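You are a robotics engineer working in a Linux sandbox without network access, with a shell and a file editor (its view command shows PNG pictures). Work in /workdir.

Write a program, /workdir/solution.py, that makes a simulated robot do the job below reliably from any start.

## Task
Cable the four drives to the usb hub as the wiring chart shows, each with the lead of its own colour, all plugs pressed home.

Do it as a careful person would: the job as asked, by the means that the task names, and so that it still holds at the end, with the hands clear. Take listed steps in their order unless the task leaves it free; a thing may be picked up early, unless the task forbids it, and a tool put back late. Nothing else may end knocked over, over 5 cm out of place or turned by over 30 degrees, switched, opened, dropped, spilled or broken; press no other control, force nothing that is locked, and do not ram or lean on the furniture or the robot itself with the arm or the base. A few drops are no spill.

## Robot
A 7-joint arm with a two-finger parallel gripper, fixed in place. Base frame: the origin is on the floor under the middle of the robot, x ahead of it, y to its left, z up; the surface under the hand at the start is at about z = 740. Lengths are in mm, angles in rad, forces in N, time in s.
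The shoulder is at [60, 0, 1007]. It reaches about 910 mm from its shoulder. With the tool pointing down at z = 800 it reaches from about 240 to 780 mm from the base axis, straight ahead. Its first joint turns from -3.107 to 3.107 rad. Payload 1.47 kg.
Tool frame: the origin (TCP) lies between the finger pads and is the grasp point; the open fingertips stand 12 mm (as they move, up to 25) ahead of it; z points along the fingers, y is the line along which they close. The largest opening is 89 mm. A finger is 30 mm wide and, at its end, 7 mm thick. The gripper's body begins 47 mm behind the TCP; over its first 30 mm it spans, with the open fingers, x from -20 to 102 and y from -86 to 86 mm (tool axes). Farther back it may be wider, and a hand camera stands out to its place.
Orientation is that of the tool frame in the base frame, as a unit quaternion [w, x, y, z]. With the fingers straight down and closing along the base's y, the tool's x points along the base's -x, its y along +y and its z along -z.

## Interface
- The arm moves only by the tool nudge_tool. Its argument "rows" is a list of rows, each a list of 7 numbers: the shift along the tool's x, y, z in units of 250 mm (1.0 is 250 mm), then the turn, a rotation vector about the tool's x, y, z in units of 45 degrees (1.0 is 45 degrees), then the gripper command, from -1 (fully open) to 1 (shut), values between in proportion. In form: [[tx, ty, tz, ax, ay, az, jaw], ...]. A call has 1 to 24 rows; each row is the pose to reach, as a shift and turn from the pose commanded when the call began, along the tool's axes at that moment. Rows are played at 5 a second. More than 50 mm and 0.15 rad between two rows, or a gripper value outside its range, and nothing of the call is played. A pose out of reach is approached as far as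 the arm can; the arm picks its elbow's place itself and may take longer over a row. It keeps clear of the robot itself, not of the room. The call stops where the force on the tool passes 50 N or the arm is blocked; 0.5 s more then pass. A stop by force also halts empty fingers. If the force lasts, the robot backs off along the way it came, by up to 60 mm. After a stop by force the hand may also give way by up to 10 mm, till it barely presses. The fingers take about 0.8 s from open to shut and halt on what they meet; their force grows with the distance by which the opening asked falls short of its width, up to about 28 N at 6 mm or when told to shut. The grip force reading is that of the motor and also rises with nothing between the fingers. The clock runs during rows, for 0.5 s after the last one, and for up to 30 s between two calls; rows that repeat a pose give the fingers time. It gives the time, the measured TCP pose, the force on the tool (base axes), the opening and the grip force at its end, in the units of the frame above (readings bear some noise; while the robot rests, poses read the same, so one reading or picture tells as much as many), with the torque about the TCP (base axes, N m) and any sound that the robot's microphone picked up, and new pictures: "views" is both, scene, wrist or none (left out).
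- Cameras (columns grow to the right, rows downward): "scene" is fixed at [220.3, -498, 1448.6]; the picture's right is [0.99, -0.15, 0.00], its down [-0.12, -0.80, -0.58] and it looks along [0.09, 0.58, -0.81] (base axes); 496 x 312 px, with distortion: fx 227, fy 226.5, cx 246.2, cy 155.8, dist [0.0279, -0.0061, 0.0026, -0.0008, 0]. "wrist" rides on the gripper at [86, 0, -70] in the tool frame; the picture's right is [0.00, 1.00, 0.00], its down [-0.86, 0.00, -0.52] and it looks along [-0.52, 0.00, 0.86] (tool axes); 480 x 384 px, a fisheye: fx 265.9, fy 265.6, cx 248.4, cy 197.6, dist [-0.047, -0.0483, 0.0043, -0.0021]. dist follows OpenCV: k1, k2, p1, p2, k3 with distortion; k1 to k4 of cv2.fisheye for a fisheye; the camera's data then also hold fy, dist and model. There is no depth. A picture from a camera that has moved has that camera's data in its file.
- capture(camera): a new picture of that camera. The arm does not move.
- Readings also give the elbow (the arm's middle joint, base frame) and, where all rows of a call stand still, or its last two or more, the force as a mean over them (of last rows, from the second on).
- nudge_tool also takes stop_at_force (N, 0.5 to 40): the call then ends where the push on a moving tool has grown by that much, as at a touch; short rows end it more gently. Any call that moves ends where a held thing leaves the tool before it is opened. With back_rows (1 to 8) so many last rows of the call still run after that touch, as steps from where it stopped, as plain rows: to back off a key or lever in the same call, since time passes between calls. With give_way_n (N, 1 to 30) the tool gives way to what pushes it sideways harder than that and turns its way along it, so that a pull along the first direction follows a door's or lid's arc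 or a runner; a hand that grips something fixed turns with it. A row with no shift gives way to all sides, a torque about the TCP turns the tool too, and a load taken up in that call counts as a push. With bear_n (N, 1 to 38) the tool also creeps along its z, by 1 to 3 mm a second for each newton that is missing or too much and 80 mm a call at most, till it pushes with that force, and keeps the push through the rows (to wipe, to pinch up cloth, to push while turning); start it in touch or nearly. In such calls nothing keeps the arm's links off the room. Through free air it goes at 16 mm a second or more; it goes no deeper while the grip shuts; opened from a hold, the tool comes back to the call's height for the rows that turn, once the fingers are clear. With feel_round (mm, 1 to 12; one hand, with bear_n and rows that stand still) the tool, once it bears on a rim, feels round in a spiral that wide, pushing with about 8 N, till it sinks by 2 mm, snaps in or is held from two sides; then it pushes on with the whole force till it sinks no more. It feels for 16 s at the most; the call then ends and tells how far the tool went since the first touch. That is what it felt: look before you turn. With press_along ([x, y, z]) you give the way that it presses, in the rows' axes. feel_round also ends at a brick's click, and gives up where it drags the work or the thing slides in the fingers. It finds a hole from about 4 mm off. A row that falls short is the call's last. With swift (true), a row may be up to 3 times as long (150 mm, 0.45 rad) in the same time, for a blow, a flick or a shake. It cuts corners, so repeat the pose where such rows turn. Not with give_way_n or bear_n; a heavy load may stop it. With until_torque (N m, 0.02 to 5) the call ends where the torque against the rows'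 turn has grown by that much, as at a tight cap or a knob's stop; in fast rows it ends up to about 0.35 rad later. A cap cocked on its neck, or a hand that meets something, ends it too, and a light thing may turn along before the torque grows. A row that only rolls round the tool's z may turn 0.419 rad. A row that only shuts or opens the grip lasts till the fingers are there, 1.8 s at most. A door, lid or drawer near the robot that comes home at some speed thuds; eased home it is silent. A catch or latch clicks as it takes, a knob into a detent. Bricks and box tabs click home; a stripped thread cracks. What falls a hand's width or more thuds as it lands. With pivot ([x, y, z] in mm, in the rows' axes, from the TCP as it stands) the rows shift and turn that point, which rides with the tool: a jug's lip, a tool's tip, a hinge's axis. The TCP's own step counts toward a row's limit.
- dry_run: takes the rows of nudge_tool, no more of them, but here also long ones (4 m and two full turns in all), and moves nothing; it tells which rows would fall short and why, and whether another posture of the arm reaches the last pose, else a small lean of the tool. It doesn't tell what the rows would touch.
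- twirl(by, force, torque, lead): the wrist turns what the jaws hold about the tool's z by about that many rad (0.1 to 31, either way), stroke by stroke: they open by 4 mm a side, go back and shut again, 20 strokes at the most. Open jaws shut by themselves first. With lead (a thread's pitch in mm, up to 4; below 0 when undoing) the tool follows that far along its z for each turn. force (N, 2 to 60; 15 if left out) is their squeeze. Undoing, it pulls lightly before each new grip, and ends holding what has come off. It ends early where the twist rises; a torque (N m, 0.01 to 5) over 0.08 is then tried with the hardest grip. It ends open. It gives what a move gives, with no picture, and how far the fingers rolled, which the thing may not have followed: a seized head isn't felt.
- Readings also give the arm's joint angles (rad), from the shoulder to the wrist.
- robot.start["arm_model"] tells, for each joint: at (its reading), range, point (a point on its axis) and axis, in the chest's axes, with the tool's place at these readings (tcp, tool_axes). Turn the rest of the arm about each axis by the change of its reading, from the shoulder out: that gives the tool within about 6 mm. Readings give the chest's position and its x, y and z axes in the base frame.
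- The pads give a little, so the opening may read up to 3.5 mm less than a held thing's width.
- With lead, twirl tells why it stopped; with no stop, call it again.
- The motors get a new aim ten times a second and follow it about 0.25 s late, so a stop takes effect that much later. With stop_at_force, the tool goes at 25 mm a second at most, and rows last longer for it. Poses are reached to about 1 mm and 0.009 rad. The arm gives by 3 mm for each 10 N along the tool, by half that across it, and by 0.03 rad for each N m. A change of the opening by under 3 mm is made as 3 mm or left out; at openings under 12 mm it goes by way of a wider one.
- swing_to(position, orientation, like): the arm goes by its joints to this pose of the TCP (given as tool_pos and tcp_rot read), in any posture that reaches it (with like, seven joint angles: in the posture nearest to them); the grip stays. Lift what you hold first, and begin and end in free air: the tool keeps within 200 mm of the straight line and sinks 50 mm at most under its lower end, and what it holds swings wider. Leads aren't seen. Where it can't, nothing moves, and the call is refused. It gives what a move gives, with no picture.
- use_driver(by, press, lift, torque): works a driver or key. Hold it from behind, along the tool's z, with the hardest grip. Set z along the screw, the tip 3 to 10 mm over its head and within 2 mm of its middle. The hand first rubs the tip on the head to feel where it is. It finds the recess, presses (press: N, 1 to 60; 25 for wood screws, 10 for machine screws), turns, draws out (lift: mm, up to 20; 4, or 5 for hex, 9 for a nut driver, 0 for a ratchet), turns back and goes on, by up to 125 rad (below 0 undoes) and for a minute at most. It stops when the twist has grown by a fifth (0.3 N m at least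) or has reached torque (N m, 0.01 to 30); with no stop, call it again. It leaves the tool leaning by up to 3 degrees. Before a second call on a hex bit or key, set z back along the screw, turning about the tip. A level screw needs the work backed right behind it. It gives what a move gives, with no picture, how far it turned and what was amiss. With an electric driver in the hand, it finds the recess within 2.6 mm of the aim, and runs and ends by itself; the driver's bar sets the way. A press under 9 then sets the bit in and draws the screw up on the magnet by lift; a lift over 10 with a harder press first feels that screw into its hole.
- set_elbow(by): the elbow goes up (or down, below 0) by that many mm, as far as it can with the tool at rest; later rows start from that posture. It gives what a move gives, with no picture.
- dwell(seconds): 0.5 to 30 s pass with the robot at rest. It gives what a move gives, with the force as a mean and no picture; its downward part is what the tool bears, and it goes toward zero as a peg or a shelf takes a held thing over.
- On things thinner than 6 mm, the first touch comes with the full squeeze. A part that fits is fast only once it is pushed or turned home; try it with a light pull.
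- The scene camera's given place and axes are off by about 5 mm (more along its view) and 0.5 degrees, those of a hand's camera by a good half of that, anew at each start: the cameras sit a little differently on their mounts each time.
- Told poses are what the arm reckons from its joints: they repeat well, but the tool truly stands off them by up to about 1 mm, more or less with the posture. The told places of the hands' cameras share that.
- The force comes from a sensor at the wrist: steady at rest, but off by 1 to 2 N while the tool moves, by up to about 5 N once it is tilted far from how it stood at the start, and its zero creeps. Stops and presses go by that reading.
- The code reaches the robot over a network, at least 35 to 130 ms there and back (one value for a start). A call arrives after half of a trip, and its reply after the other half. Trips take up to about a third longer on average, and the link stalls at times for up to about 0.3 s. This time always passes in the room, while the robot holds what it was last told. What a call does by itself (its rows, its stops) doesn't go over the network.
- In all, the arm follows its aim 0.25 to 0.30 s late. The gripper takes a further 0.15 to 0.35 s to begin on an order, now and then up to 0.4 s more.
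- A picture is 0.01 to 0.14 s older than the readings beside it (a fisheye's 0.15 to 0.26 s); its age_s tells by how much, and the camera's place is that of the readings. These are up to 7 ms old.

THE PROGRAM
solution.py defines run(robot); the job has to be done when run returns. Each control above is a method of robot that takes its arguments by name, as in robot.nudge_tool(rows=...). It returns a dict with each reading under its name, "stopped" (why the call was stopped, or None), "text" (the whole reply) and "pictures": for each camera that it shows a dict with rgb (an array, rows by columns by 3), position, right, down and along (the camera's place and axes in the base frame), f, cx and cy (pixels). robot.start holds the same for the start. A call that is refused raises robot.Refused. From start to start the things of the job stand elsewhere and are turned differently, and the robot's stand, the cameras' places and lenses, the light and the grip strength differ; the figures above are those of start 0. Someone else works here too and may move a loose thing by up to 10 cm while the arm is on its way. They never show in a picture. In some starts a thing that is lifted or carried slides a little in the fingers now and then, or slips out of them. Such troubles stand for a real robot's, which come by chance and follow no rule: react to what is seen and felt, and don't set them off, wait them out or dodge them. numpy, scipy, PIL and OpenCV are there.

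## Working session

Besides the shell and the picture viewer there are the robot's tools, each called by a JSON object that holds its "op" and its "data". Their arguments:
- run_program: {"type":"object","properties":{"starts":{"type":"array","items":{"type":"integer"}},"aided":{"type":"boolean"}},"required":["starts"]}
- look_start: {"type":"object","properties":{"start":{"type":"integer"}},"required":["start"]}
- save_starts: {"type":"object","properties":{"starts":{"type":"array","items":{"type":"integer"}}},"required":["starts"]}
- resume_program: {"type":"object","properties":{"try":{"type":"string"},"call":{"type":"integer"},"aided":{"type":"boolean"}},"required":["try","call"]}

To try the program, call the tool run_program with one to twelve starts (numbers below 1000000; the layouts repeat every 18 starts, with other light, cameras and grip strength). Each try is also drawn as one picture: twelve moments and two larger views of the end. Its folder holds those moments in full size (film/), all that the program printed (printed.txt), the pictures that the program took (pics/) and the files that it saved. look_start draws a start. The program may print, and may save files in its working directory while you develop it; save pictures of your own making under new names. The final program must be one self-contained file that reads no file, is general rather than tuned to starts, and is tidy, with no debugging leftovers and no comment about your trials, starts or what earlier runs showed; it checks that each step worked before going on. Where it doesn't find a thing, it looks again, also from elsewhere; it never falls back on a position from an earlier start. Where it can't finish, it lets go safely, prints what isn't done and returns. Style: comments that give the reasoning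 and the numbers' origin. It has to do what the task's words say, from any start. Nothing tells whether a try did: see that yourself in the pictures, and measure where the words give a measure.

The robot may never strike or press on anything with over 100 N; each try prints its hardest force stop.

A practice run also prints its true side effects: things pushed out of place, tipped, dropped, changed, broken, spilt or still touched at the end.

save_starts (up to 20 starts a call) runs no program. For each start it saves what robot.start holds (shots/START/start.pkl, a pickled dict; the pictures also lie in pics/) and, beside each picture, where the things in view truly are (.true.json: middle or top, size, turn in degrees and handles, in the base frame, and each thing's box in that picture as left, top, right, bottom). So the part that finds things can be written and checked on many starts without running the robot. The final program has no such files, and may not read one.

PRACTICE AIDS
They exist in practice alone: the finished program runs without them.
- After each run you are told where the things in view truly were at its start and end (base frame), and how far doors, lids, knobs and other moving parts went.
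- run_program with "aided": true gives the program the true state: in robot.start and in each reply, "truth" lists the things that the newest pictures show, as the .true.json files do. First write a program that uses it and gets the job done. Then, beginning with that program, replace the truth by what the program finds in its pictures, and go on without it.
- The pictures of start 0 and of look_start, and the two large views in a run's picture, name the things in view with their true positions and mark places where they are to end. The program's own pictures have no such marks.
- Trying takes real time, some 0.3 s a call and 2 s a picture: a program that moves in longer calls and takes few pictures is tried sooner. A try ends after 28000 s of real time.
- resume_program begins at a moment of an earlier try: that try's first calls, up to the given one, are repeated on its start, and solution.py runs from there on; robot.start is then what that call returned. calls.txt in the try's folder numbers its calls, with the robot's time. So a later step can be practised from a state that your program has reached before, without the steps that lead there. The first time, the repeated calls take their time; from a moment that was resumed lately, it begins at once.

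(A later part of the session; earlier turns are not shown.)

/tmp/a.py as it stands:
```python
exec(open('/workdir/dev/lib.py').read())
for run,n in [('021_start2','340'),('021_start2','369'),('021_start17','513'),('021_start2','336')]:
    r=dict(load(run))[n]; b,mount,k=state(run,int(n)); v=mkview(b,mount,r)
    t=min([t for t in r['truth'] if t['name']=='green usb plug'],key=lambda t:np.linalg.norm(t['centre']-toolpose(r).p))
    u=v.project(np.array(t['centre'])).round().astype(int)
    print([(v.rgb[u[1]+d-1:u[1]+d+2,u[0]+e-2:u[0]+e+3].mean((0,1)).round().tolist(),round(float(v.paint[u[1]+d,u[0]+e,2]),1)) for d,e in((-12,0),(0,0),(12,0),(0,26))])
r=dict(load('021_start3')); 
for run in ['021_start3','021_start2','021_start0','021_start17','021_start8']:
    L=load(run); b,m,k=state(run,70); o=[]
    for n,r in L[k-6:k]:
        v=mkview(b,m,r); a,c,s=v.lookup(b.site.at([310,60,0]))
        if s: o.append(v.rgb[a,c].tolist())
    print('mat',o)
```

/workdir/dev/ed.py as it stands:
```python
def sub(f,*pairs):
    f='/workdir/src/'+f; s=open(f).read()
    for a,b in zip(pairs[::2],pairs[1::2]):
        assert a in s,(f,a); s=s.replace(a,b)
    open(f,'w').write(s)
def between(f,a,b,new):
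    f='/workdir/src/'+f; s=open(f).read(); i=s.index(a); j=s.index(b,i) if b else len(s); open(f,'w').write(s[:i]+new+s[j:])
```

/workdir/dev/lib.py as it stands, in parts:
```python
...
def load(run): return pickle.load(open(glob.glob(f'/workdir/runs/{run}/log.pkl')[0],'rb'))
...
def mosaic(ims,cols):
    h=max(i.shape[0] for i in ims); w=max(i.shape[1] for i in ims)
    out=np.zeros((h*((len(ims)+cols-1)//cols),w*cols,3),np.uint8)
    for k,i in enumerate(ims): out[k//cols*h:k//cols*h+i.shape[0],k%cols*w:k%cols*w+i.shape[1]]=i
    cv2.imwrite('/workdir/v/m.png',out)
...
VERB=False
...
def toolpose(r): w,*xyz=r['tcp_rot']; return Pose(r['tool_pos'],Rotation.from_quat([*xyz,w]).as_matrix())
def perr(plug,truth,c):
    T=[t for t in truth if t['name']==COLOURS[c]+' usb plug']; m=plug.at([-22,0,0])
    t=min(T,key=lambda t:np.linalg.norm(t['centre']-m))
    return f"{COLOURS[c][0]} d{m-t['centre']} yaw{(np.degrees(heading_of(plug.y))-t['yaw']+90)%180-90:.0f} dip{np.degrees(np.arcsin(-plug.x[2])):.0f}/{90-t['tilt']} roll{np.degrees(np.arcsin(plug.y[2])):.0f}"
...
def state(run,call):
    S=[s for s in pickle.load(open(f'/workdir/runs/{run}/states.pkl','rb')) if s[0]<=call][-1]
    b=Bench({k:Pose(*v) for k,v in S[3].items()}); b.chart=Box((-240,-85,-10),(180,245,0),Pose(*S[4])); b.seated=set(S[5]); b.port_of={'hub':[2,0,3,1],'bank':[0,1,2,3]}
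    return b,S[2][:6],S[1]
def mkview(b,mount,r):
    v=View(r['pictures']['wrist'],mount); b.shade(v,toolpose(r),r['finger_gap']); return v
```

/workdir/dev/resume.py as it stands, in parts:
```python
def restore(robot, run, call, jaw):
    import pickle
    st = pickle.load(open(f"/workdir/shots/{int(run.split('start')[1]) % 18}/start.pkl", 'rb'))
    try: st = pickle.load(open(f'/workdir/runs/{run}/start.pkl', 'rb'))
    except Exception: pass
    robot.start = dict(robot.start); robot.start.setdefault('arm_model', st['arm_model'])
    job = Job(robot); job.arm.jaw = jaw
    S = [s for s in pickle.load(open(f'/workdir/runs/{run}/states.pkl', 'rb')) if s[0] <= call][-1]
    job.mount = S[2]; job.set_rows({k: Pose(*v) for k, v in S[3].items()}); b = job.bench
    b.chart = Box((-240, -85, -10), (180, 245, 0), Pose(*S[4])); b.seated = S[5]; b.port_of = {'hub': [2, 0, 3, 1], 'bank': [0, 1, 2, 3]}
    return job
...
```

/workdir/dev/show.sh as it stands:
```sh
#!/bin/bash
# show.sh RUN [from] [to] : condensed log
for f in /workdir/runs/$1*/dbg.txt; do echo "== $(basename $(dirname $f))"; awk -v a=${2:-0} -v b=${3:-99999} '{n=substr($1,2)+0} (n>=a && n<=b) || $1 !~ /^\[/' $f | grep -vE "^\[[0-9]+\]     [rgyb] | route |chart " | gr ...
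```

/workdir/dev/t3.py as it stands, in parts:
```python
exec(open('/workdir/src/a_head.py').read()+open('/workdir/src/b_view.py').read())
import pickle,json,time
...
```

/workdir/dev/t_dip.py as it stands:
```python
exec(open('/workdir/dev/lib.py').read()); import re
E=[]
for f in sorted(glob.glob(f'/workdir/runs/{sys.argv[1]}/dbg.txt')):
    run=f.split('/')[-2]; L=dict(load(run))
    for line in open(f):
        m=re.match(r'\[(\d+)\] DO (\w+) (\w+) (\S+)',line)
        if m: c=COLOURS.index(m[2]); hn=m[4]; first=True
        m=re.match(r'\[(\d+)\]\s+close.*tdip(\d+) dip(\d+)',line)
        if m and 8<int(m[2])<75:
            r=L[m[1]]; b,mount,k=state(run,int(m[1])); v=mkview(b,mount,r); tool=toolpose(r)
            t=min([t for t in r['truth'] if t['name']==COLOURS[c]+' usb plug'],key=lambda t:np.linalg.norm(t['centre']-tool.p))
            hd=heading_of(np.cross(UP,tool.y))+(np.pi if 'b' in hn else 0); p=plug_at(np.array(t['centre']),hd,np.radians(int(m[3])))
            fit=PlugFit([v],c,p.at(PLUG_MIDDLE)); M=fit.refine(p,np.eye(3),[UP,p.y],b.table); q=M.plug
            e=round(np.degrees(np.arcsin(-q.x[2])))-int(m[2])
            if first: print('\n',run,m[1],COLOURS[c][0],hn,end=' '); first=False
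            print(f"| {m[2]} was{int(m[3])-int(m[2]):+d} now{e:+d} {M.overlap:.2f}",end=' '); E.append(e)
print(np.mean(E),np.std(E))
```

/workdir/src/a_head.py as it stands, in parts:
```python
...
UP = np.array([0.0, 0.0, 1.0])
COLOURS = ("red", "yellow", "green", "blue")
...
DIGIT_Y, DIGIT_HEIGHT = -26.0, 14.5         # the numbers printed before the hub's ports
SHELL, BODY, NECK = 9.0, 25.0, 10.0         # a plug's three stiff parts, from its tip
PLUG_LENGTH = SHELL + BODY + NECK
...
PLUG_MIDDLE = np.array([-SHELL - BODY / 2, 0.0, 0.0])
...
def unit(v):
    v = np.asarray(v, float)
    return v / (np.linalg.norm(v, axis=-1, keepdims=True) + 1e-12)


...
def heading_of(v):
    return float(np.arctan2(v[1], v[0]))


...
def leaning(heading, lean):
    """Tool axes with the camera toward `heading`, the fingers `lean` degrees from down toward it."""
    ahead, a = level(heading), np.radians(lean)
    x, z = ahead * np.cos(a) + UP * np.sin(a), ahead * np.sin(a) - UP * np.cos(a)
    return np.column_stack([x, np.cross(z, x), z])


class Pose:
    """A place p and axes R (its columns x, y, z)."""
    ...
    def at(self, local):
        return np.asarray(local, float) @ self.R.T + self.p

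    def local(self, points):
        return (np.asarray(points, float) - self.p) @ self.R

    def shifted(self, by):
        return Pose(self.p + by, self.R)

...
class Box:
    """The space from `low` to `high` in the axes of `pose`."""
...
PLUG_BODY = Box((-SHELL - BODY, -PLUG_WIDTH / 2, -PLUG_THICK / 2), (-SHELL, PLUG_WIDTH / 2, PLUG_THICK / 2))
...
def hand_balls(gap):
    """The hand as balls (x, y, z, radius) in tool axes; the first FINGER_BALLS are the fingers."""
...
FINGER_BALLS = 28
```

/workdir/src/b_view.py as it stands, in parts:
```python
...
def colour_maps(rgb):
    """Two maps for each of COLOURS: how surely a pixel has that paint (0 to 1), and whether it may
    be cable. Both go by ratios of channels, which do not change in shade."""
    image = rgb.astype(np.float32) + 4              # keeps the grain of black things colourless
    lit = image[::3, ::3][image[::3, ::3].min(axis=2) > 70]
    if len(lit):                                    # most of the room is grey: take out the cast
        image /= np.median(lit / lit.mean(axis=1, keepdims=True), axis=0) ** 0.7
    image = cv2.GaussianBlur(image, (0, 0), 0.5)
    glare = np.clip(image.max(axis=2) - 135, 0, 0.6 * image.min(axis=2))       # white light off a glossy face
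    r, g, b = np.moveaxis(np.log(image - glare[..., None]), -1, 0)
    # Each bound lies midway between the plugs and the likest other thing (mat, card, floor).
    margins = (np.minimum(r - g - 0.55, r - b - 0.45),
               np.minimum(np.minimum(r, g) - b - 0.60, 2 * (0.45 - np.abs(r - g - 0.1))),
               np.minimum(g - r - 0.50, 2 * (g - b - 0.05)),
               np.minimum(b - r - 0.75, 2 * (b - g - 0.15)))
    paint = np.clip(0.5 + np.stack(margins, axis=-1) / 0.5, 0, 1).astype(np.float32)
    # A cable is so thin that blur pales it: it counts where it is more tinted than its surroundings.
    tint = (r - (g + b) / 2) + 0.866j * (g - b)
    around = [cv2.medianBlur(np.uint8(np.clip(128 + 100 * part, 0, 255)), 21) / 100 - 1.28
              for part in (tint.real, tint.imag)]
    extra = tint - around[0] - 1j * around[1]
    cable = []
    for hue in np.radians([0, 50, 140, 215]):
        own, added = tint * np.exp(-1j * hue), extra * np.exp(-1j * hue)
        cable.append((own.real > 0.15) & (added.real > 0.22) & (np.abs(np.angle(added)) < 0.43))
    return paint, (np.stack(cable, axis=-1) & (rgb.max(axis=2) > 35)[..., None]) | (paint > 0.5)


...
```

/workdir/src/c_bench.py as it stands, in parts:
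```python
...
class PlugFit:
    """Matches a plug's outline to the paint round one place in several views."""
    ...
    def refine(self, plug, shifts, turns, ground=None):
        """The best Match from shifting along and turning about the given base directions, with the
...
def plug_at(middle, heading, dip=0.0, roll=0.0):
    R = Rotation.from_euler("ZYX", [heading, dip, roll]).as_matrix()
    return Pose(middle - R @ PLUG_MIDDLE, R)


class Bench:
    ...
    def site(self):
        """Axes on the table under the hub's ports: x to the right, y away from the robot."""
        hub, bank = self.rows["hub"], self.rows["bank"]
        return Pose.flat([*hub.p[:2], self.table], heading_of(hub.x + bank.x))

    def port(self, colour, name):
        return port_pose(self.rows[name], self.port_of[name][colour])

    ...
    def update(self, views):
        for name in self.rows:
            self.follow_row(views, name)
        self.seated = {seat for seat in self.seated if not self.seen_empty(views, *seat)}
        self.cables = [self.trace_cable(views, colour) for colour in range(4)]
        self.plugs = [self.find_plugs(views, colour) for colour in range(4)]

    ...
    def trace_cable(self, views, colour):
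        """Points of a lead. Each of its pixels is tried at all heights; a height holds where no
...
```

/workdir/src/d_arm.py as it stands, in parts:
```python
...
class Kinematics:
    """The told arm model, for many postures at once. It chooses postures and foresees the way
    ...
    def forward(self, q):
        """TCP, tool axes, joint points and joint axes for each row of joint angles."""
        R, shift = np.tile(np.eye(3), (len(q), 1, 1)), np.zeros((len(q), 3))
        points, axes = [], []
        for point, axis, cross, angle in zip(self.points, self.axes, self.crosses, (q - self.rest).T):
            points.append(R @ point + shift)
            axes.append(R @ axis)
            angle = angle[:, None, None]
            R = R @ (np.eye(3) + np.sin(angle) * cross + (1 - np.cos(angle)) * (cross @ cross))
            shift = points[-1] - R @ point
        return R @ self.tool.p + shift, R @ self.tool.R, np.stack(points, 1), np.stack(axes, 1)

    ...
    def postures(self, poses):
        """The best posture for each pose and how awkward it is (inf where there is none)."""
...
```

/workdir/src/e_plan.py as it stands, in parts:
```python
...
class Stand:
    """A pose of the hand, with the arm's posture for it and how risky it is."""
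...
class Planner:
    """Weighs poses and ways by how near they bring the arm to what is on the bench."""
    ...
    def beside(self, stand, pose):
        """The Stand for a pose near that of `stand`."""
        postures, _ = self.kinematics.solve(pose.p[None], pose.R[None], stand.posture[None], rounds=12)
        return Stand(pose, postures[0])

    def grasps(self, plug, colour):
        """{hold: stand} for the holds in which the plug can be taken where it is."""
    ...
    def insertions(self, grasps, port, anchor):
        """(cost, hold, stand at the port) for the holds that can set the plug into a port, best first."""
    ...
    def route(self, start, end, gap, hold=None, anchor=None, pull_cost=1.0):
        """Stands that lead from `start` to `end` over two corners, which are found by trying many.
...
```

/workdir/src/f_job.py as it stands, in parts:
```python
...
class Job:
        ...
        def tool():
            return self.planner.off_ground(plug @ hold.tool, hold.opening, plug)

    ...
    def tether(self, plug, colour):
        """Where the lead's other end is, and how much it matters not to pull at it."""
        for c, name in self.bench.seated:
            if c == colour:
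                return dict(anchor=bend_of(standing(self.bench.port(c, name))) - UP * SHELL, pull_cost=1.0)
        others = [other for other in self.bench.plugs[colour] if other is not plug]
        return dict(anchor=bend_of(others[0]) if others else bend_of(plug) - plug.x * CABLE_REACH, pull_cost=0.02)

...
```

```bash
cd /workdir && export OMP_NUM_THREADS=1 && sed -i 's/if m and 8<int/if m and m[1] in L and 8<int/' dev/t_dip.py && python3 - <<'E'
exec(open('dev/ed.py').read())
sub('b_view.py','np.minimum(g - r - 0.50, 2 * (g - b - 0.05)),','np.minimum(1.5 * (g - (r + b) / 2 - 0.3), 2 * np.minimum(g - r - 0.15, g - b - 0.05)),',
'''    image = rgb.astype(np.float32) + 4              # keeps the grain of black things colourless
''','''    darkest = rgb[::3, ::3].min(axis=2)
    haze = np.percentile(darkest[darkest > 3], 2)   # stray light, which the black fingers show
    image = np.maximum(rgb.astype(np.float32) - 0.6 * haze, 0) + 4     # 4 keeps the grain of black things colourless
''')
E
python3 /tmp/a.py | head -4; python3 dev/t_dip.py '021*'
```

```text
[([27.0, 55.0, 33.0], 1.0), ([25.0, 50.0, 31.0], 1.0), ([23.0, 42.0, 26.0], 1.0), ([27.0, 29.0, 30.0], 0.0)]
[([24.0, 36.0, 26.0], 1.0), ([28.0, 42.0, 30.0], 1.0), ([28.0, 44.0, 30.0], 1.0), ([36.0, 40.0, 42.0], 0.0)]
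[([26.0, 43.0, 25.0], 1.0), ([28.0, 44.0, 28.0], 1.0), ([27.0, 48.0, 27.0], 1.0), ([31.0, 30.0, 30.0], 0.0)]
[([36.0, 81.0, 47.0], 1.0), ([33.0, 77.0, 43.0], 1.0), ([29.0, 69.0, 38.0], 1.0), ([78.0, 85.0, 89.0], 0.0)]

 021_start0 132 b N45/21b0 | 34 was-3 now-3 0.78 | 34 was-3 now-5 0.72 | 34 was-3 now-5 0.80 | 28 was+3 now-2 0.78 
 021_start0 202 b N30/18b0 | 21 was-1 now-9 0.76 | 16 was+4 now+6 0.86 
 021_start0 237 b N58/4a0 | 18 was+0 now-22 0.91 | 18 was+0 now-18 0.92 | 18 was+0 now-14 0.93 | 18 was+0 now-14 0.92 
 021_start0 342 y N45/21a0 | 35 was-1 now-20 0.93 | 35 was-1 now-15 0.95 | 35 was-1 now-12 0.94 | 35 was-1 now-9 0.93 
 021_start17 248 b N45/21a0 | 14 was+5 now-13 0.93 | 14 was+5 now-9 0.94 | 14 was+5 now-7 0.94 | 14 was+5 now-5 0.94 
 021_start17 307 b N0/4b0 | 21 was+0 now-2 0.90 | 21 was+0 now-4 0.89 | 21 was+0 now-2 0.87 | 21 was+0 now-2 0.84 
 021_start17 421 y N45/21a0 | 30 was-1 now+17 0.93 | 30 was-1 now-16 0.93 | 24 was+5 now-5 0.93 | 20 was+9 now+0 0.94 
 021_start17 458 y N30/18a0 | 34 was-1 now-16 0.94 | 34 was-1 now-3 0.94 | 34 was-1 now+1 0.93 | 34 was-1 now+5 0.94 
 021_start17 740 g N45/21a0 | 19 was+0 now-18 0.94 | 19 was+0 now-13 0.94 | 19 was+0 now-11 0.93 | 19 was+0 now-8 0.93 
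 021_start17 913 r N45/21a0 | 35 was-1 now+13 0.92 | 35 was-1 now-16 0.94 | 35 was-1 now-12 0.94 | 35 was-1 now-11 0.94 
 021_start2 134 b N45/21a0 | 53 was-3 now+9 0.92 | 53 was-3 now-20 0.95 | 53 was-3 now-16 0.89 | 53 was-3 now-13 0.83 
 021_start2 245 y N45/21a0 | 28 was-3 now-21 0.92 | 25 was+0 now-14 0.93 | 20 was+5 now-6 0.94 | 18 was+7 now-3 0.92 
 021_start2 281 y N30/18a0 | 27 was-3 now-9 0.92 | 27 was-3 now-5 0.93 | 27 was-3 now-1 0.94 | 27 was-3 now+2 0.94 
 021_start2 685 r N60/24a0 | 34 was-1 now-5 0.67 | 34 was-1 now-10 0.65 | 34 was-1 now-7 0.66 | 34 was-1 now-3 0.67 
 021_start2 737 g N30/18a0 | 29 was-3 now-8 0.95 | 29 was-3 now-5 0.96 | 29 was-3 now-1 0.95 | 29 was-3 now-3 0.95 
 021_start3 123 b N45/21a0 | 32 was-4 now-23 0.92 | 26 was+2 now-12 0.93 | 22 was+6 now-5 0.94 | 18 was+10 now-2 0.93 
 021_start3 160 b N52/4a0 | 29 was-2 now+8 0.90 | 28 was-1 now-13 0.93 | 25 was+2 now-9 0.94 | 23 was+4 now-6 0.93 
 021_start3 200 b N58/4a0 | 32 was-3 now+9 0.90 | 25 was+4 now-16 0.91 | 22 was+7 now-10 0.94 | 22 was+7 now-8 0.93 
 021_start3 241 b N0/4b0 | 26 was-1 now-2 0.89 | 26 was-1 now-5 0.86 | 26 was-1 now-3 0.81 | 26 was-1 now-4 0.78 
 021_start3 359 y N30/18a0 | 26 was-2 now-7 0.92 | 26 was-2 now-2 0.93 | 26 was-2 now+1 0.92 | 26 was-2 now+4 0.92 
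 021_start3 471 g N30/18a0 | 19 was-3 now-8 0.94 | 19 was-3 now-3 0.94 | 19 was-3 now+0 0.93 | 19 was-3 now+3 0.95 
 021_start8 125 b N45/21a0 | 34 was-1 now-21 0.93 | 34 was-1 now-16 0.94 | 30 was+3 now-10 0.94 | 30 was+3 now-8 0.94 
 021_start8 239 y N45/21a0 | 62 was-1 now+9 0.93 | 62 was-1 now-14 0.94 | 62 was-1 now-12 0.94 | 62 was-1 now-11 0.94 
 021_start8 349 g N30/18a0 | 22 was-1 now-6 0.94 | 22 was-1 now-2 0.95 | 22 was-1 now+3 0.94 | 22 was-1 now+5 0.96 
 021_start8 833 r N45/21a0 | 27 was-3 now-21 0.92 | 26 was-2 now-14 0.94 | 23 was+1 now-11 0.94 | 19 was+5 now-5 0.94 -6.785714285714286 8.016882696114825
```

```bash
cd /workdir && export OMP_NUM_THREADS=1 && cat > /tmp/b.py <<'E'
exec(open('/workdir/dev/lib.py').read()); import re
from multiprocessing import Pool
C=[]
for f in sorted(glob.glob(f'/workdir/runs/021*/dbg.txt')):
    run=f.split('/')[-2]; L=dict(load(run))
    for line in open(f):
        m=re.match(r'\[(\d+)\] DO (\w+) (\w+) (\S+)',line)
        if m: c=COLOURS.index(m[2]); hn=m[4]; i=0
        m=re.match(r'\[(\d+)\]\s+close.*tdip(\d+) dip(\d+)',line)
        if m and m[1] in L and 8<int(m[2])<75:
            i+=1
            if i<3: continue
            r=L[m[1]]; b,mount,k=state(run,int(m[1])); v=mkview(b,mount,r); tool=toolpose(r)
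            t=min([t for t in r['truth'] if t['name']==COLOURS[c]+' usb plug'],key=lambda t:np.linalg.norm(t['centre']-tool.p))
            hd=heading_of(np.cross(UP,tool.y))+(np.pi if 'b' in hn else 0); p=plug_at(np.array(t['centre']),hd,np.radians(int(m[3])))
            C.append((PlugFit([v],c,p.at(PLUG_MIDDLE)),p,b.table,int(m[2]),int(m[3])))
def ev(a):
    global PLUG_BODY
    l,w,t=a; PLUG_BODY=Box((-34,-w/2,-t/2),(-34+l,w/2,t/2)); E=[];O=[]
    for fit,p,tb,d,_ in C:
        M=fit.refine(p,np.eye(3),[UP,p.y],tb); E.append(np.degrees(np.arcsin(-M.plug.x[2]))-d); O.append(M.overlap)
    return f"{a} {np.mean(E):.1f} {np.std(E):.1f} {np.median(O):.3f} {np.percentile(np.abs(E),[50,80,95])}"
print(np.percentile([abs(c[3]-c[4]) for c in C],[50,80,95]))
for s in Pool(2).map(ev,[(25,16,9),(24,16,9),(23,16,9),(24,16,8),(23,16,8),(24,16,7),(22,16,8),(24,16,6)]): print(s)
E
python3 /tmp/b.py
```

```text
[2.5 5.  7. ]
(25, 16, 9) -5.2 5.5 0.935 [ 5.3 10.6 13.4]
(24, 16, 9) -2.8 5.0 0.940 [4.4 7.3 9.7]
(23, 16, 9) 1.9 6.3 0.934 [ 4.6  8.2 12.7]
(24, 16, 8) -2.1 5.2 0.940 [ 4.3  7.6 10.5]
(23, 16, 8) 2.4 7.2 0.933 [ 4.9  9.3 15. ]
(24, 16, 7) -1.4 7.7 0.940 [ 3.9  7.8 13.7]
(22, 16, 8) 4.1 10.0 0.918 [ 7.5 13.9 17.3]
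(24, 16, 6) -1.0 8.6 0.938 [ 3.9  8.9 16.7]
```

```bash
cd /workdir && export OMP_NUM_THREADS=1 && sed -i 's/^SHELL, BODY, NECK = 9.0, 25.0, 10.0         #/SHELL, BODY, NECK = 10.0, 24.0, 10.0        #/' src/a_head.py && cat > /tmp/b.py <<'E'
exec(open('/workdir/dev/lib.py').read()); import re
import itertools
ims=[]
for f in sorted(glob.glob(f'/workdir/runs/021*/dbg.txt')):
    run=f.split('/')[-2]; LL=load(run); L=dict(LL); S=[]
    for line in open(f):
        m=re.match(r'\[(\d+)\] DO (\w+) (\w+) (\S+)',line)
        if m: S.append([COLOURS.index(m[2]),m[4],[]])
        m=re.match(r'\[(\d+)\]\s+close.*tdip(\d+) dip(\d+)',line)
        if m and m[1] in L and 8<int(m[2])<75: S[-1][2].append((m[1],int(m[2])))
    for c,hn,D in S:
        if len(D)<4 or 'a' not in hn: continue
        b,mount,k=state(run,int(D[0][0])); views=[mkview(b,mount,r) for n,r in LL[k-6:k]]; P=b.trace_cable(views,c); tool=toolpose(L[D[-1][0]])
        Q=tool.local(P); H=hand_balls(28)[FINGER_BALLS:]; d=cKDTree(Q).query(H[:,:3])[0]-H[:,3]
        im=np.full((300,240,3),255,np.uint8)
        for x,y,z,r in H: cv2.circle(im,(int(150+x),int(250+z)),int(r),(180,180,180))
        for x,y,z in Q: cv2.circle(im,(int(150+x),int(250+z)),1,(0,0,255) if abs(y)<45 else (255,0,0))
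        cv2.putText(im,f"{run[9:]} {hn} {D[0][1]}>{D[-1][1]} d{d.min():.0f}",(2,290),0,0.5,(0,0,0)); ims.append(im)
mosaic(ims,7)
E
python3 /tmp/b.py
```

```text
(no output)
```

View /workdir/v/m.png

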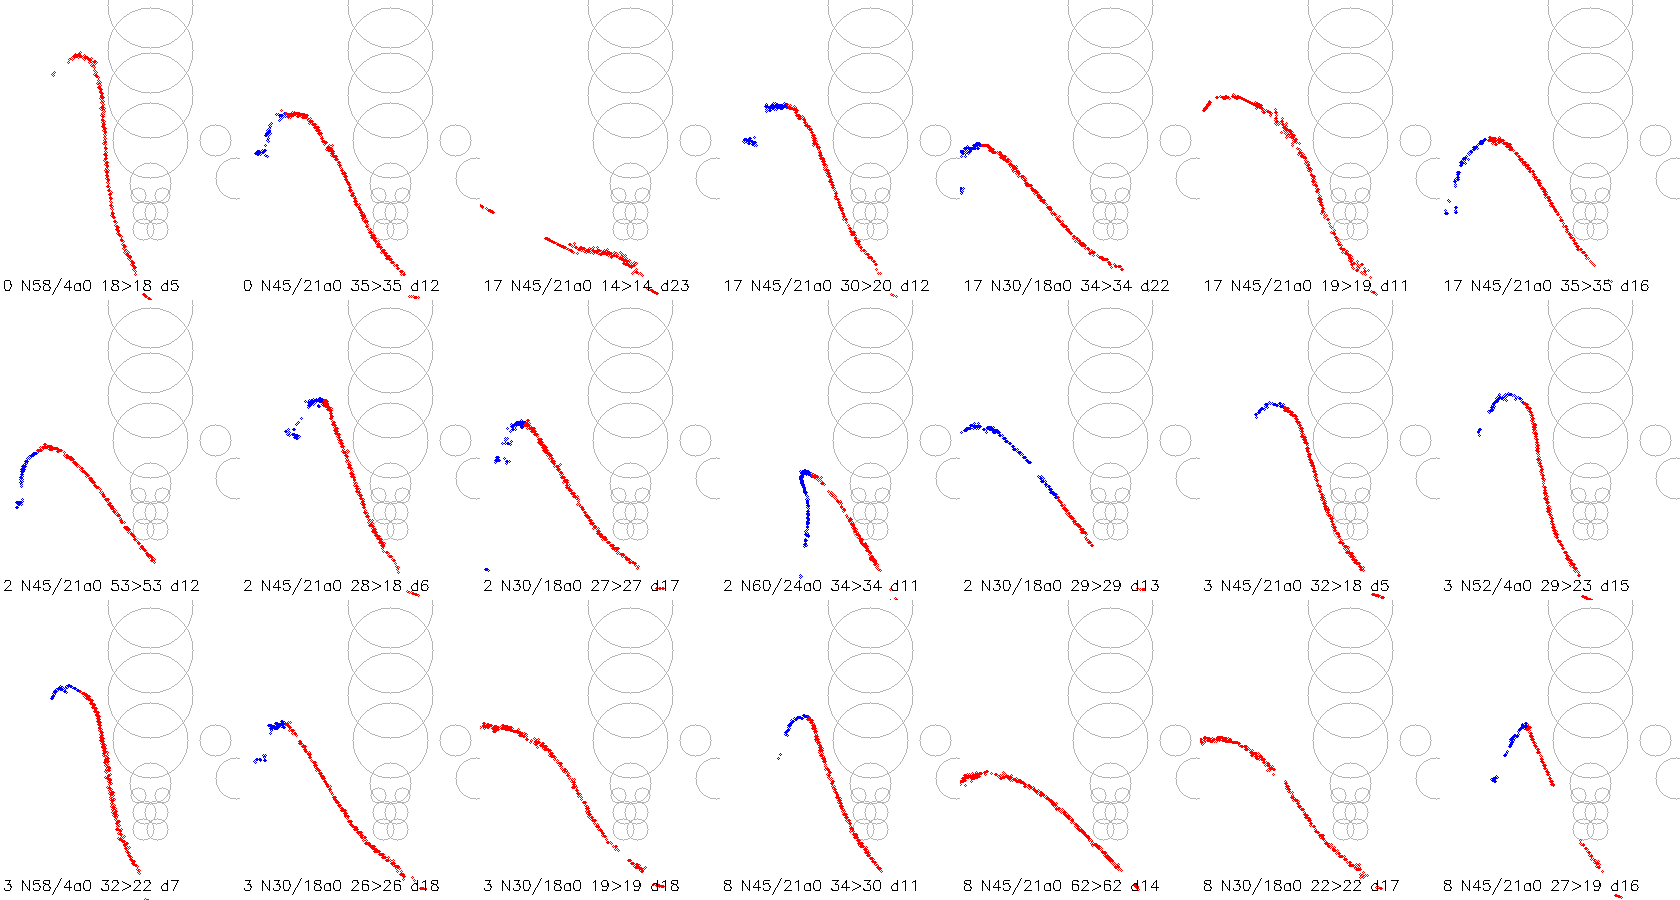

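```bash
cd /workdir && export OMP_NUM_THREADS=1 && cat > /tmp/b.py <<'E'
exec(open('/workdir/dev/lib.py').read()); import re
C=[]
for f in sorted(glob.glob(f'/workdir/runs/021*/dbg.txt')):
    run=f.split('/')[-2]; LL=load(run); L=dict(LL); S=[]
    for line in open(f):
        m=re.match(r'\[(\d+)\] DO (\w+) (\w+) (\S+)',line)
        if m: S.append([COLOURS.index(m[2]),m[4],[]])
        m=re.match(r'\[(\d+)\]\s+close.*tdip(\d+) dip(\d+)',line)
        if m and m[1] in L and 8<int(m[2])<75: S[-1][2].append((m[1],int(m[2])))
    for c,hn,D in S:
        if len(D)<4 or 'a' not in hn: continue
        b,mount,k=state(run,int(D[0][0])); views=[mkview(b,mount,r) for n,r in LL[k-6:k]]; P=b.trace_cable(views,c); tool=toolpose(L[D[-1][0]])
        d0=90-min([t for n,r in LL[k-6:k] for t in r['truth'] if t['name']==COLOURS[c]+' usb plug'],key=lambda t:np.linalg.norm(t['centre']-tool.p))['tilt']
        print(run,hn,d0,[d for n,d in D])
        for n,d in D:
            C.append((abs(d-d0)>=2,toolpose(L[n]).local(P)))
            if C[-1][0]: break
pickle.dump(C,open('/tmp/C.pkl','wb'))
ims=[]
for z in range(-20,-181,-20):
    im=np.full((400,300,3),255,np.uint8)
    for x,y,zz,r in hand_balls(28):
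        if abs(zz-z)<r: cv2.circle(im,(int(240+2*x),int(200+2*y)),int(2*np.sqrt(r*r-(zz-z)**2)),(150,150,150))
    for k,(hit,Q) in enumerate(C):
        q=Q[np.abs(Q[:,2]-z)<3]
        if len(q):
            x,y,_=q[np.argmin(np.hypot(q[:,0],q[:,1]))]; cv2.circle(im,(int(240+2*x),int(200+2*y)),3,(0,0,255) if hit else (0,160,0),-1)
            if hit: cv2.putText(im,str(k),(int(243+2*x),int(200+2*y)),0,0.4,(0,0,255))
    cv2.putText(im,f"z{z}",(2,20),0,0.6,(0,0,0)); ims.append(im)
mosaic(ims,5)
E
python3 /tmp/b.py | awk '{printf "%s; ", $0}' | sed 's/021_start//g'
```

```text
0 N58/4a0 18 [18, 18, 18, 18]; 0 N45/21a0 35 [35, 35, 35, 35]; 17 N45/21a0 14 [14, 14, 14, 14]; 17 N45/21a0 30 [30, 30, 24, 20]; 17 N30/18a0 34 [34, 34, 34, 34]; 17 N45/21a0 19 [19, 19, 19, 19]; 17 N45/21a0 35 [35, 35, 35, 35]; 2 N45/21a0 53 [53, 53, 53, 53]; 2 N45/21a0 28 [28, 25, 20, 18]; 2 N30/18a0 27 [27, 27, 27, 27]; 2 N60/24a0 34 [34, 34, 34, 34]; 2 N30/18a0 29 [29, 29, 29, 29]; 3 N45/21a0 32 [32, 26, 22, 18]; 3 N52/4a0 29 [29, 28, 25, 23]; 3 N58/4a0 32 [32, 25, 22, 22]; 3 N30/18a0 26 [26, 26, 26, 26]; 3 N30/18a0 19 [19, 19, 19, 19]; 8 N45/21a0 34 [34, 34, 30, 30]; 8 N45/21a0 62 [62, 62, 62, 62]; 8 N30/18a0 22 [22, 22, 22, 22]; 8 N45/21a0 27 [27, 26, 23, 19]; 
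```

View /workdir/v/m.png

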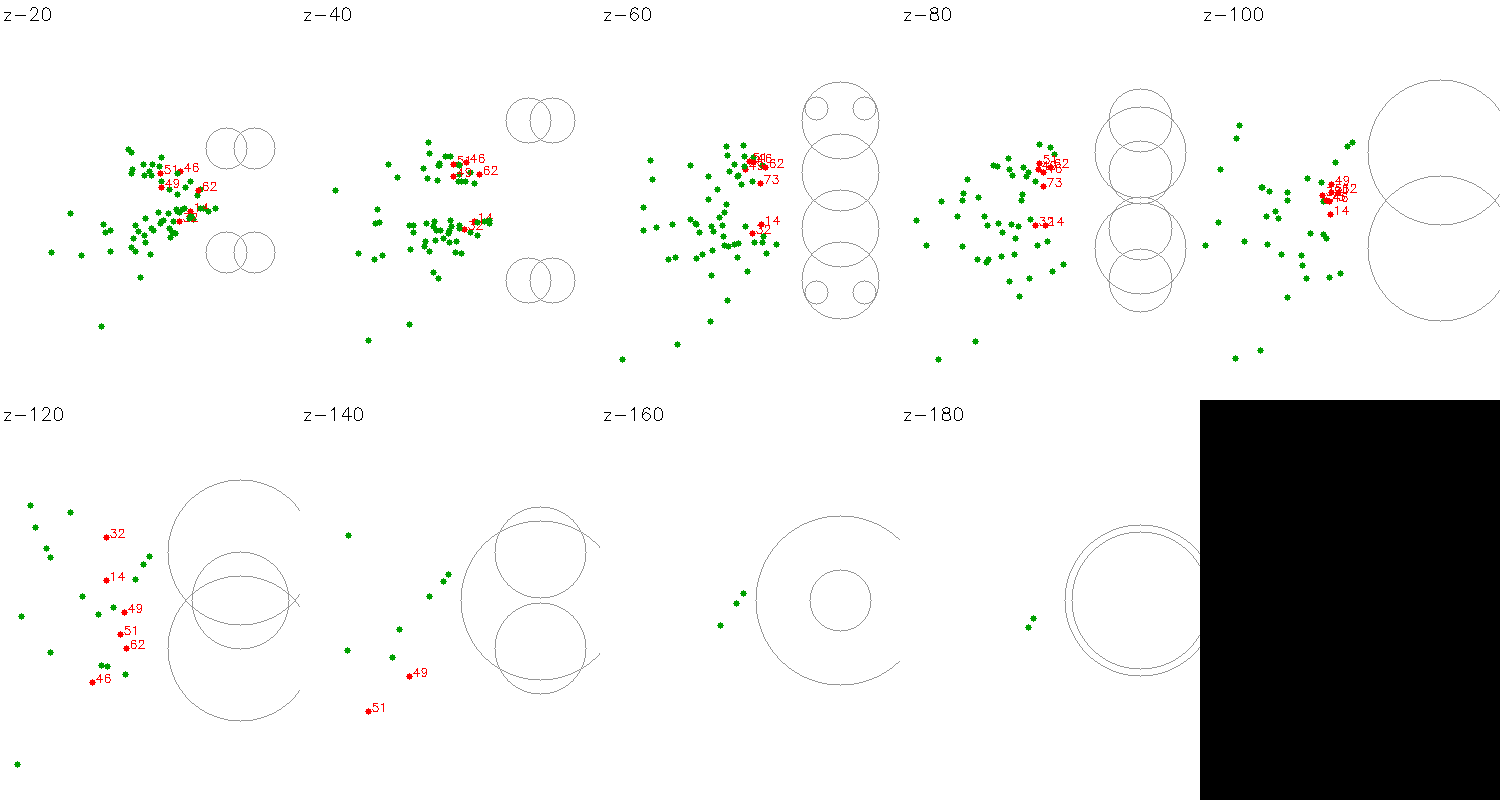

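```bash
cd /workdir && export OMP_NUM_THREADS=1 && cat > dev/rt.py <<'E'
# rt.py RUN surveycall gripcall colour name hold : replay a carry's route
exec(open('/workdir/dev/lib.py').read())
run,call,gc,c,name,hn=sys.argv[1:]; call=int(call); c='rygb'.index(c); L=load(run); b,mount,k=state(run,call)
b.update([mkview(b,mount,r) for n,r in L[k-6:k]])
class R: start=pickle.load(open(f'runs/{run}/start.pkl','rb'))
j=Job(R); j.bench=b; P=j.planner=Planner(j.kinematics,b); r=dict(L)[gc]; tool=toolpose(r)
plug=min(b.plugs[c],key=lambda p:np.linalg.norm(p.p-tool.p)); G=P.grasps(plug,c); te=j.tether(plug,c)
cost,hold,stand=[f for f in P.insertions(G,b.port(c,name),te['anchor']) if f[1].name==hn][0]
print('plug',b.site.local(plug.p),plug.x@b.site.R,'q now',np.array(r['joint angles']),'planned',G[hold].posture,'end',stand.posture)
s=P.beside(Stand(tool,np.array(r['joint angles'])),tool.shifted(unit(2*UP-tool.z)*30)); e=P.beside(stand,stand.pose.shifted(UP*35)); b.cables[c]=np.zeros((0,3))
old=j.kinematics.solve
def solve(p,*a,**k):
    q,g=old(p,*a,**k); print(b.site.local(p).round().tolist(),q.round(1).tolist(),g); return q,g
j.kinematics.solve=solve; VERB=True
try: P.route(s,e,6,hold=hold,**te)
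except Trouble as t: print(t)
E
python3 dev/rt.py 021_start17 576 $(grep -E "gripped" runs/021_start17/dbg.txt | awk '{n=substr($1,2)+0} n>576{print n; exit}') g bank N58/4a0; python3 dev/rt.py 021_start3 564 $(grep -E "gripped" runs/021_start3/dbg.txt | awk '{n=substr($1,2)+0} n>564{print n; exit}') r bank N52/4a0; head -30 runs/021_start7/trace.txt | tail -8 | cut -c1-170 | sed -E 's/F=.*gap/gap/'
```

```text
plug [-253.9  -62.5    4.5] [-0.5 -0.9  0. ] q now [ 0.9  1.2  0.3  1.1  0.5  1.7 -2.4] planned [ 1.   1.2  0.2  1.1  0.5  1.7 -2.4] end [ 1.3  0.6 -0.2  1.5 -0.5  1.3 -1. ]
[[-194.0, 124.0, 178.0], [-70.0, 136.0, 231.0]] [[1.0, 1.2, 0.3, 0.4, 0.1, 2.0, -1.8], [1.3, 0.9, -0.1, 0.8, -0.4, 1.7, -1.2]] [False  True]
[[-199.0, 105.0, 223.0], [-51.0, 164.0, 212.0]] [[1.0, 1.1, 0.3, 0.4, 0.1, 2.1, -1.8], [1.2, 1.0, -0.2, 0.5, -0.3, 1.8, -1.3]] [False False]
[[-211.0, 101.0, 199.0], [-74.0, 167.0, 241.0]] [[1.1, 1.1, 0.3, 0.4, 0.1, 2.0, -1.8], [1.3, 1.0, -0.3, 0.6, -0.2, 1.8, -1.3]] [False False]
[[-206.0, 107.0, 187.0], [-69.0, 179.0, 244.0]] [[1.1, 1.2, 0.3, 0.4, 0.1, 2.0, -1.8], [1.3, 0.9, -0.4, 0.7, -0.2, 1.7, -1.3]] [False False]
[[-202.0, 85.0, 230.0], [-14.0, 153.0, 189.0]] [[1.3, 1.0, 0.0, 0.6, -0.0, 2.0, -1.5], [1.2, 0.8, -0.2, 1.1, -0.4, 1.5, -1.2]] [False  True]
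[[-204.0, 99.0, 250.0], [-25.0, 147.0, 204.0]] [[1.3, 1.0, 0.0, 0.6, -0.0, 2.0, -1.5], [1.3, 0.8, -0.2, 1.1, -0.4, 1.5, -1.2]] [False  True]
no free way was found for the arm
plug [124.7 -90.6   4.5] [-0.5 -0.9  0. ] q now [ 0.1  0.9  0.5  1.5 -0.1  1.7 -2.7] planned [ 0.1  0.9  0.5  1.5 -0.1  1.7 -2.8] end [ 1.3  0.8 -0.2  1.2 -0.5  1.5 -1. ]
[[142.0, 54.0, 272.0], [-88.0, 193.0, 187.0]] [[0.8, 0.7, -0.0, 0.9, -0.3, 2.1, -2.1], [1.3, 1.1, -0.3, 0.5, -0.2, 1.8, -1.3]] [ True False]
[[175.0, 55.0, 266.0], [-82.0, 178.0, 210.0]] [[0.7, 0.8, -0.0, 0.8, -0.3, 2.1, -2.2], [1.2, 1.1, -0.3, 0.5, -0.2, 1.9, -1.4]] [ True False]
[[109.0, 58.0, 295.0], [-83.0, 185.0, 222.0]] [[0.8, 1.1, -0.1, 0.3, -0.2, 2.5, -2.2], [1.1, 1.0, -0.1, 0.6, -0.2, 2.0, -1.6]] [False False]
[[121.0, 64.0, 264.0], [-42.0, 205.0, 228.0]] [[0.4, 1.0, 0.4, 0.7, 0.0, 2.3, -2.5], [1.2, 1.1, -0.3, 0.5, -0.3, 1.8, -1.5]] [False False]
[[170.0, 55.0, 283.0], [-92.0, 184.0, 196.0]] [[0.8, 0.6, -0.0, 1.0, -0.4, 2.0, -2.0], [1.3, 1.1, -0.4, 0.5, -0.3, 1.8, -1.2]] [ True False]
[[173.0, 42.0, 263.0], [-82.0, 192.0, 181.0]] [[0.7, 0.6, -0.0, 1.2, -0.3, 1.9, -2.0], [1.3, 1.2, -0.4, 0.5, -0.3, 1.7, -1.2]] [ True False]
no free way was found for the arm
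34 swing t=42.8 p=[464.3, 68.8, 1006.6] gap=88.6 q=[0.2, -0.6, 0.1, 2.6, -0.2, 0.6, 0.6]  
35 swing t=44.3 p=[549.9, 10.1, 1029.0] gap=88.6 q=[-0.1, -0.4, 0.2, 2.6, -0.1, 0.0, 0.2]  
37 swing t=46.3 p=[537.6, 69.9, 1031.2] gap=88.6 q=[0.0, -0.4, 0.1, 2.5, -0.5, 0.3, 0.9]  
38 swing t=47.7 p=[531.7, 100.4, 1032.8] gap=88.6 q=[0.1, -0.4, 0.2, 2.5, -0.8, 0.5, 1.4]  
39 swing t=49.1 p=[525.3, 129.9, 1034.0] gap=88.6 q=[0.1, -0.3, 0.3, 2.5, -1.1, 0.6, 2.0]  
41 swing t=50.6 p=[520.8, 192.5, 1029.1] gap=88.6 q=[0.0, -0.3, 0.4, 2.5, -1.2, 0.3, 1.6]  
43 swing t=52.5 p=[495.7, 144.2, 999.4] gap=88.6 q=[0.1, -0.4, 0.4, 2.5, -0.8, 0.6, 0.9]  
44 swing t=54.3 p=[471.7, 96.0, 969.4] gap=88.6 q=[0.0, -0.3, 0.3, 2.4, -0.3, 0.8, -0.0]  
```

```bash
cd /workdir && export OMP_NUM_THREADS=1 && cat > /tmp/a.py <<'E'
exec(open('/workdir/dev/lib.py').read())
st=pickle.load(open('runs/021_start7/start.pkl','rb')); K=Kinematics(st); np.set_printoptions(precision=2); print(K.range.T, K.shoulder)
for x in (260,280,300,330,360,400):
    q,c=K.postures([Pose([x,48,825],leaning(0,0)),Pose([x,48,770],leaning(0,0))]); print(x,q[0],c, q[1])
for e in (0.5,0.75,0.95,1.2,2.5,2.6,2.75,2.9):
    P=K.forward(np.array([[0,0,0,e,0,0,0]]))[2][0]; print(e,round(np.linalg.norm(P[5]-K.shoulder)),round(np.linalg.norm(P[5]-P[1])))
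print(K.points)
E
python3 /tmp/a.py; sed -n 14,23p runs/021_start7/trace.txt | cut -c1-170 | sed -E 's/F=.*gap/gap/'; cat runs/02[1]*/trace.txt runs/01*/trace.txt | grep -o 'q=\[[^]]*\]' | awk -F, '{print $4}' | sort -n | uniq -c | sed -n '1,5p;$p' | tr '\n' ' '
```

```text
[[-3.05 -2.02 -3.05 -0.05 -3.05 -1.66 -3.05]
 [ 3.05  2.06  3.05  3.16  3.05  3.11  3.05]] [  60.     0.  1006.9]
260 [ 0.24 -0.8  -0.    3.12 -0.    0.82  0.24] [inf inf] [ 0.24 -0.48 -0.    3.17 -0.    0.45  0.24]
280 [ 0.21 -0.67 -0.    3.06  0.    0.75  0.21] [inf inf] [ 0.21 -0.38 -0.    3.11  0.    0.42  0.21]
300 [ 0.2  -0.56 -0.    3.    0.    0.7   0.2 ] [inf inf] [ 0.2  -0.3  -0.    3.04  0.    0.4   0.2 ]
330 [ 0.18 -0.42 -0.    2.91  0.    0.66  0.18] [inf inf] [ 0.18 -0.19 -0.    2.94  0.    0.39  0.18]
360 [ 0.16 -0.3  -0.    2.81  0.    0.63  0.16] [inf inf] [ 0.16 -0.09 -0.    2.84  0.    0.39  0.16]
400 [ 0.14 -0.16 -0.    2.68  0.    0.62  0.14] [0.54 0.62] [ 0.14  0.02 -0.    2.71  0.    0.42  0.14]
0.5 648 648
0.75 639 639
0.95 625 625
1.2 598 598
2.5 326 326
2.6 298 298
2.75 255 255
2.9 211 211
[[  60.     0.  1006.9]
 [  60.     0.  1006.9]
 [ -36.    66.5 1275.6]
 [   4.2   39.8 1296.6]
 [ 294.5 -154.2 1333.7]
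 [ 294.5 -154.2 1333.7]
 [ 357.6 -196.4 1236.7]]
20 swing t=25.9 p=[427.5, 92.7, 913.4] gap=88.9 q=[0.3, -0.1, 0.1, 2.3, -0.3, 1.1, -0.9]  
22 swing t=28.1 p=[425.8, 47.2, 913.1] gap=88.9 q=[0.2, -0.2, -0.0, 2.4, 0.0, 1.1, 0.1]  
23 swing t=30.1 p=[423.4, 1.9, 913.8] gap=88.9 q=[-0.1, -0.3, -0.1, 2.5, 0.4, 1.0, 1.2]  
25 swing t=31.8 p=[425.6, 49.3, 912.4] gap=88.9 q=[0.2, -0.1, -0.0, 2.3, -0.0, 1.1, 1.8]  
26 swing t=33.3 p=[427.6, 94.9, 910.7] gap=88.9 q=[0.3, -0.1, 0.2, 2.3, -0.4, 1.2, 2.3]  
28 nudge t=35.3 p=[427.8, 94.8, 910.5] gap=15.5 q=[0.3, -0.1, 0.2, 2.3, -0.4, 1.2, 2.3]  
30 swing t=37.8 p=[379.3, 127.4, 984.8] gap=15.5 q=[0.4, -0.5, 0.1, 2.5, -0.3, 1.1, 1.3]  
31 nudge t=39.8 p=[379.0, 127.5, 984.0] gap=88.6 q=[0.4, -0.5, 0.1, 2.5, -0.3, 1.1, 1.3]  
33 swing t=41.6 p=[421.7, 98.5, 994.8] gap=88.6 q=[0.3, -0.6, 0.1, 2.6, -0.3, 0.8, 1.0]  
34 swing t=42.8 p=[464.3, 68.8, 1006.6] gap=88.6 q=[0.2, -0.6, 0.1, 2.6, -0.2, 0.6, 0.6]  
      2  0.3      37  0.4       2  0.5       3  0.6       7  0.7       1  3.0 
```

```bash
cd /workdir && export OMP_NUM_THREADS=1 && cat > dev/seatz.py <<'E'
exec(open('/workdir/dev/lib.py').read())
for f in sorted(glob.glob(f'/workdir/runs/{sys.argv[1]}/states.pkl')):
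    run=f.split('/')[-2]; L=load(run)
    try: b,m,k=state(run,100)
    except IndexError: continue
    print(run)
    for c in range(4):
        for name in b.rows:
            p=b.port(c,name); out=[]
            for n,r in L:
                for t in r.get('truth') or []:
                    if t['name']==COLOURS[c]+' usb plug' and np.linalg.norm(p.at([0,0,13])-t['centre'])<6:
                        s=(t['centre'][2],t['tilt'])
                        if not out or out[-1][1]!=s: out.append((n,s))
            if any(s[0] not in (801,843) for n,s in out): print(' ',COLOURS[c][0]+name[0],' '.join(f"{n}:{s[0]:.0f}/{s[1]}" for n,s in out[:12]))
E
python3 dev/seatz.py '021*'; G="sink" dev/show.sh 021_start2 620 677
```

```text
021_start0
021_start17
021_start2
  gb 664:844/2 755:844/8 764:844/9 788:843/4 798:844/12 808:844/13 823:843/2 833:843/10 854:845/8 866:845/6 880:845/7 899:845/10
021_start3
  yb 343:843/1 731:844/4
021_start8
  yb 223:843/1 732:843/3 734:844/4
  gb 385:843/1 491:843/2 741:844/4
== 021_start2
[652] 12 sink 9.7 [0.8 3.3 10.9] 5.9 False
[656] 22 sink 15.8 [0.7 5.7 21.1] 5.9 True
[656] 32 sink 15.8 [0.7 5.7 21.1] 5.9 True
[656] 42 sink 15.8 [0.7 5.7 21.1] 5.9 True
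```

```bash
cd /workdir && cat runs/021*/trace.txt | sed -E 's/.*q=\[[^]]*\] //' | sed -E 's/row [0-9]+/row/; s/[0-9.]+ s/N s/g' | cut -c1-110 | sort | uniq -c | sort -rn | head -12; awk '$1>=728 && $1<=735' runs/021_start3/trace.txt | cut -c1-105; grep -n snap runs/021_start3/trace.txt | cut -c1-80; dev/show.sh 021_start3 85 104
```

```text
   3333  
    153  stopped in row: the force on the tool changed by as much as was aske
     35 snap 
     19  stopped in row: the force on the tool changed by as much as was ask
      1 pop 
728 swing t=1026.4 p=[412.5, 405.4, 910.9] F=[0.1, -0.7, -0.7] T=[0.05, -0.13, 0.04] gap=20.8 q=[1.1, 0.1
730 nudge t=1029.6 p=[410.6, 445.8, 893.7] F=[-0.6, -2.8, 1.9] T=[-0.01, -0.09, -0.03] gap=20.3 q=[1.2, 0
732 nudge t=1031.4 p=[404.1, 447.6, 903.0] F=[-0.2, -1.7, -1.5] T=[-0.05, -0.14, -0.01] gap=20.3 q=[1.2, 
733 nudge t=1034.4 p=[406.6, 446.3, 952.8] F=[-0.2, -0.4, -0.6] T=[0.04, -0.12, 0.02] gap=20.8 q=[1.2, 0.
734 swing t=1036.2 p=[409.8, 434.9, 991.2] F=[0.0, 0.1, -0.2] T=[-0.02, -0.05, -0.01] gap=20.8 q=[1.0, 0.
735 swing t=1038.0 p=[414.5, 423.2, 1030.6] F=[-0.3, 0.0, -0.6] T=[0.0, -0.11, -0.02] gap=20.8 q=[0.9, 0.
70:98 nudge t=120.3 p=[463.5, 410.0, 873.8] F=[-2.0, -1.3, 14.6] T=[-0.26, -0.21
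198:274 nudge t=371.0 p=[326.6, 400.3, 829.5] F=[-2.6, -3.0, 22.4] T=[-0.47, -0.
247:335 nudge t=453.8 p=[436.8, 439.8, 872.9] F=[-0.1, -1.2, 15.7] T=[0.28, 0.28
285:385 nudge t=523.8 p=[305.4, 427.3, 840.4] F=[-1.3, -1.1, 13.2] T=[-0.25, -0.
333:445 nudge t=607.9 p=[407.8, 300.7, 827.3] F=[0.1, -1.9, 18.7] T=[0.4, 0.24, 
374:498 nudge t=682.7 p=[457.6, 415.9, 882.6] F=[-1.0, -2.5, 16.3] T=[0.17, 0.02
486:645 nudge t=893.8 p=[379.5, 505.8, 874.4] F=[-0.7, -1.6, 20.3] T=[-0.35, -0.
531:704 nudge t=977.7 p=[376.8, 339.4, 835.8] F=[-1.0, -1.9, 15.3] T=[0.28, 0.18
== 021_start3
[89] port seen 0.97 [0.3 0.6 0. ] held err[-0. -1. -0.1] tdip89 dip90 roll0
[89] peck 0 0 0
[92] touch [0.2 0.3 -1. ] free [-0.3 -0.1 -0.5]
[96] 12 sink 3.2 [-0.3 -1.2 12.2] 6.0 False
[98] 22 sink 9.1 [-0.2 -2.1 15.1] 6.0 True
[98] 32 sink 9.1 [-0.2 -2.1 15.1] 6.0 True
[98] 42 sink 9.1 [-0.2 -2.1 15.1] 6.0 True
```

```bash
cd /workdir && export OMP_NUM_THREADS=1 && grep -B3 -A2 ' pop' runs/021*/trace.txt | cut -c1-125; cat > /tmp/a.py <<'E'
exec(open('/workdir/dev/lib.py').read())
run='021_start0'; L=load(run); last={}
for n,r in L:
    if int(n)<553: continue
    for t in r['truth']:
        if t['name'] in('usb hub','drive bank') or t['name']=='yellow usb plug' and t['centre'][1]<-100:
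            s=np.array(t['centre'])
            if np.abs(last.get(t['name'],0)-s).max()>1.5: last[t['name']]=s; print(n,t['name'],s,t['yaw'],end='; ')
E
python3 /tmp/a.py; G=sink dev/show.sh 021_start0 600 720 | awk '$2==42' 
```

```text
runs/021_start0/trace.txt-728 nudge t=1002.0 p=[535.9, -125.0, 935.7] F=[-1.1, -2.6, -4.7] T=[-0.34, 0.47, -0.22] gap=22.0 q=
runs/021_start0/trace.txt-729 swing t=1003.7 p=[511.9, -137.8, 963.8] F=[-1.9, -6.1, -22.7] T=[-0.2, -0.07, -0.18] gap=21.6 q
runs/021_start0/trace.txt-730 swing t=1004.9 p=[488.6, -148.5, 996.7] F=[-0.8, -2.6, -36.7] T=[-0.22, -0.58, -0.17] gap=22.9 
runs/021_start0/trace.txt:731 swing t=1006.1 p=[487.4, -157.6, 1004.2] F=[-0.3, -1.8, -3.2] T=[0.04, 0.31, -0.17] gap=22.0 q=
runs/021_start0/trace.txt-732 swing t=1007.2 p=[485.6, -165.2, 1012.3] F=[-0.2, -1.4, -2.3] T=[0.1, 0.17, -0.1] gap=22.0 q=[0
runs/021_start0/trace.txt-733 swing t=1008.4 p=[484.0, -173.1, 1020.6] F=[-0.4, -0.9, -1.4] T=[0.1, 0.02, -0.02] gap=22.0 q=[
553 yellow usb plug [ 475. -195.  843.] 132.0; 553 usb hub [ 405. -122.  764.] -135.0; 553 drive bank [ 480. -233.  785.] -139.0; 737 yellow usb plug [ 425. -156.  802.] 92.0; 737 drive bank [ 472. -196.  785.] -135.0; 737 usb hub [ 393. -118.  764.] -134.0; 754 yellow usb plug [ 418. -156.  800.] 87.0; 759 yellow usb plug [ 423. -155.  795.] 78.0; 783 yellow usb plug [ 438. -162.  774.] 51.0; 785 yellow usb plug [ 437. -160.  779.] 54.0; 787 yellow usb plug [ 437. -162.  777.] 52.0; 793 yellow usb plug [ 439. -162.  774.] 53.0; [608] 42 sink 7.4 [-5.7 -0.4 4.9] 5.9 False
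[621] 42 sink 0.8 [-1.7 -8.9 43.6] 6.4 False
[637] 42 sink 4.7 [-4.3 -5.4 47.5] 5.9 False
[647] 42 sink 5.5 [-6.7 -1.2 8.2] 5.9 False
[656] 42 sink 3.7 [-0.1 -0. 0.2] 5.9 False
[665] 42 sink 4.6 [-0.3 -0.4 -0.1] 5.9 False
[674] 42 sink 4.3 [0. -0.3 0.1] 5.9 False
[684] 42 sink 5.4 [-4.4 -0.1 6.3] 5.9 False
[693] 42 sink 4.2 [0.2 -0.3 0.1] 5.9 False
[703] 42 sink 6.3 [-0.2 -0.2 0.1] 5.9 False
[720] 42 sink 7.2 [2.8 -7.5 44.4] 5.9 False
```

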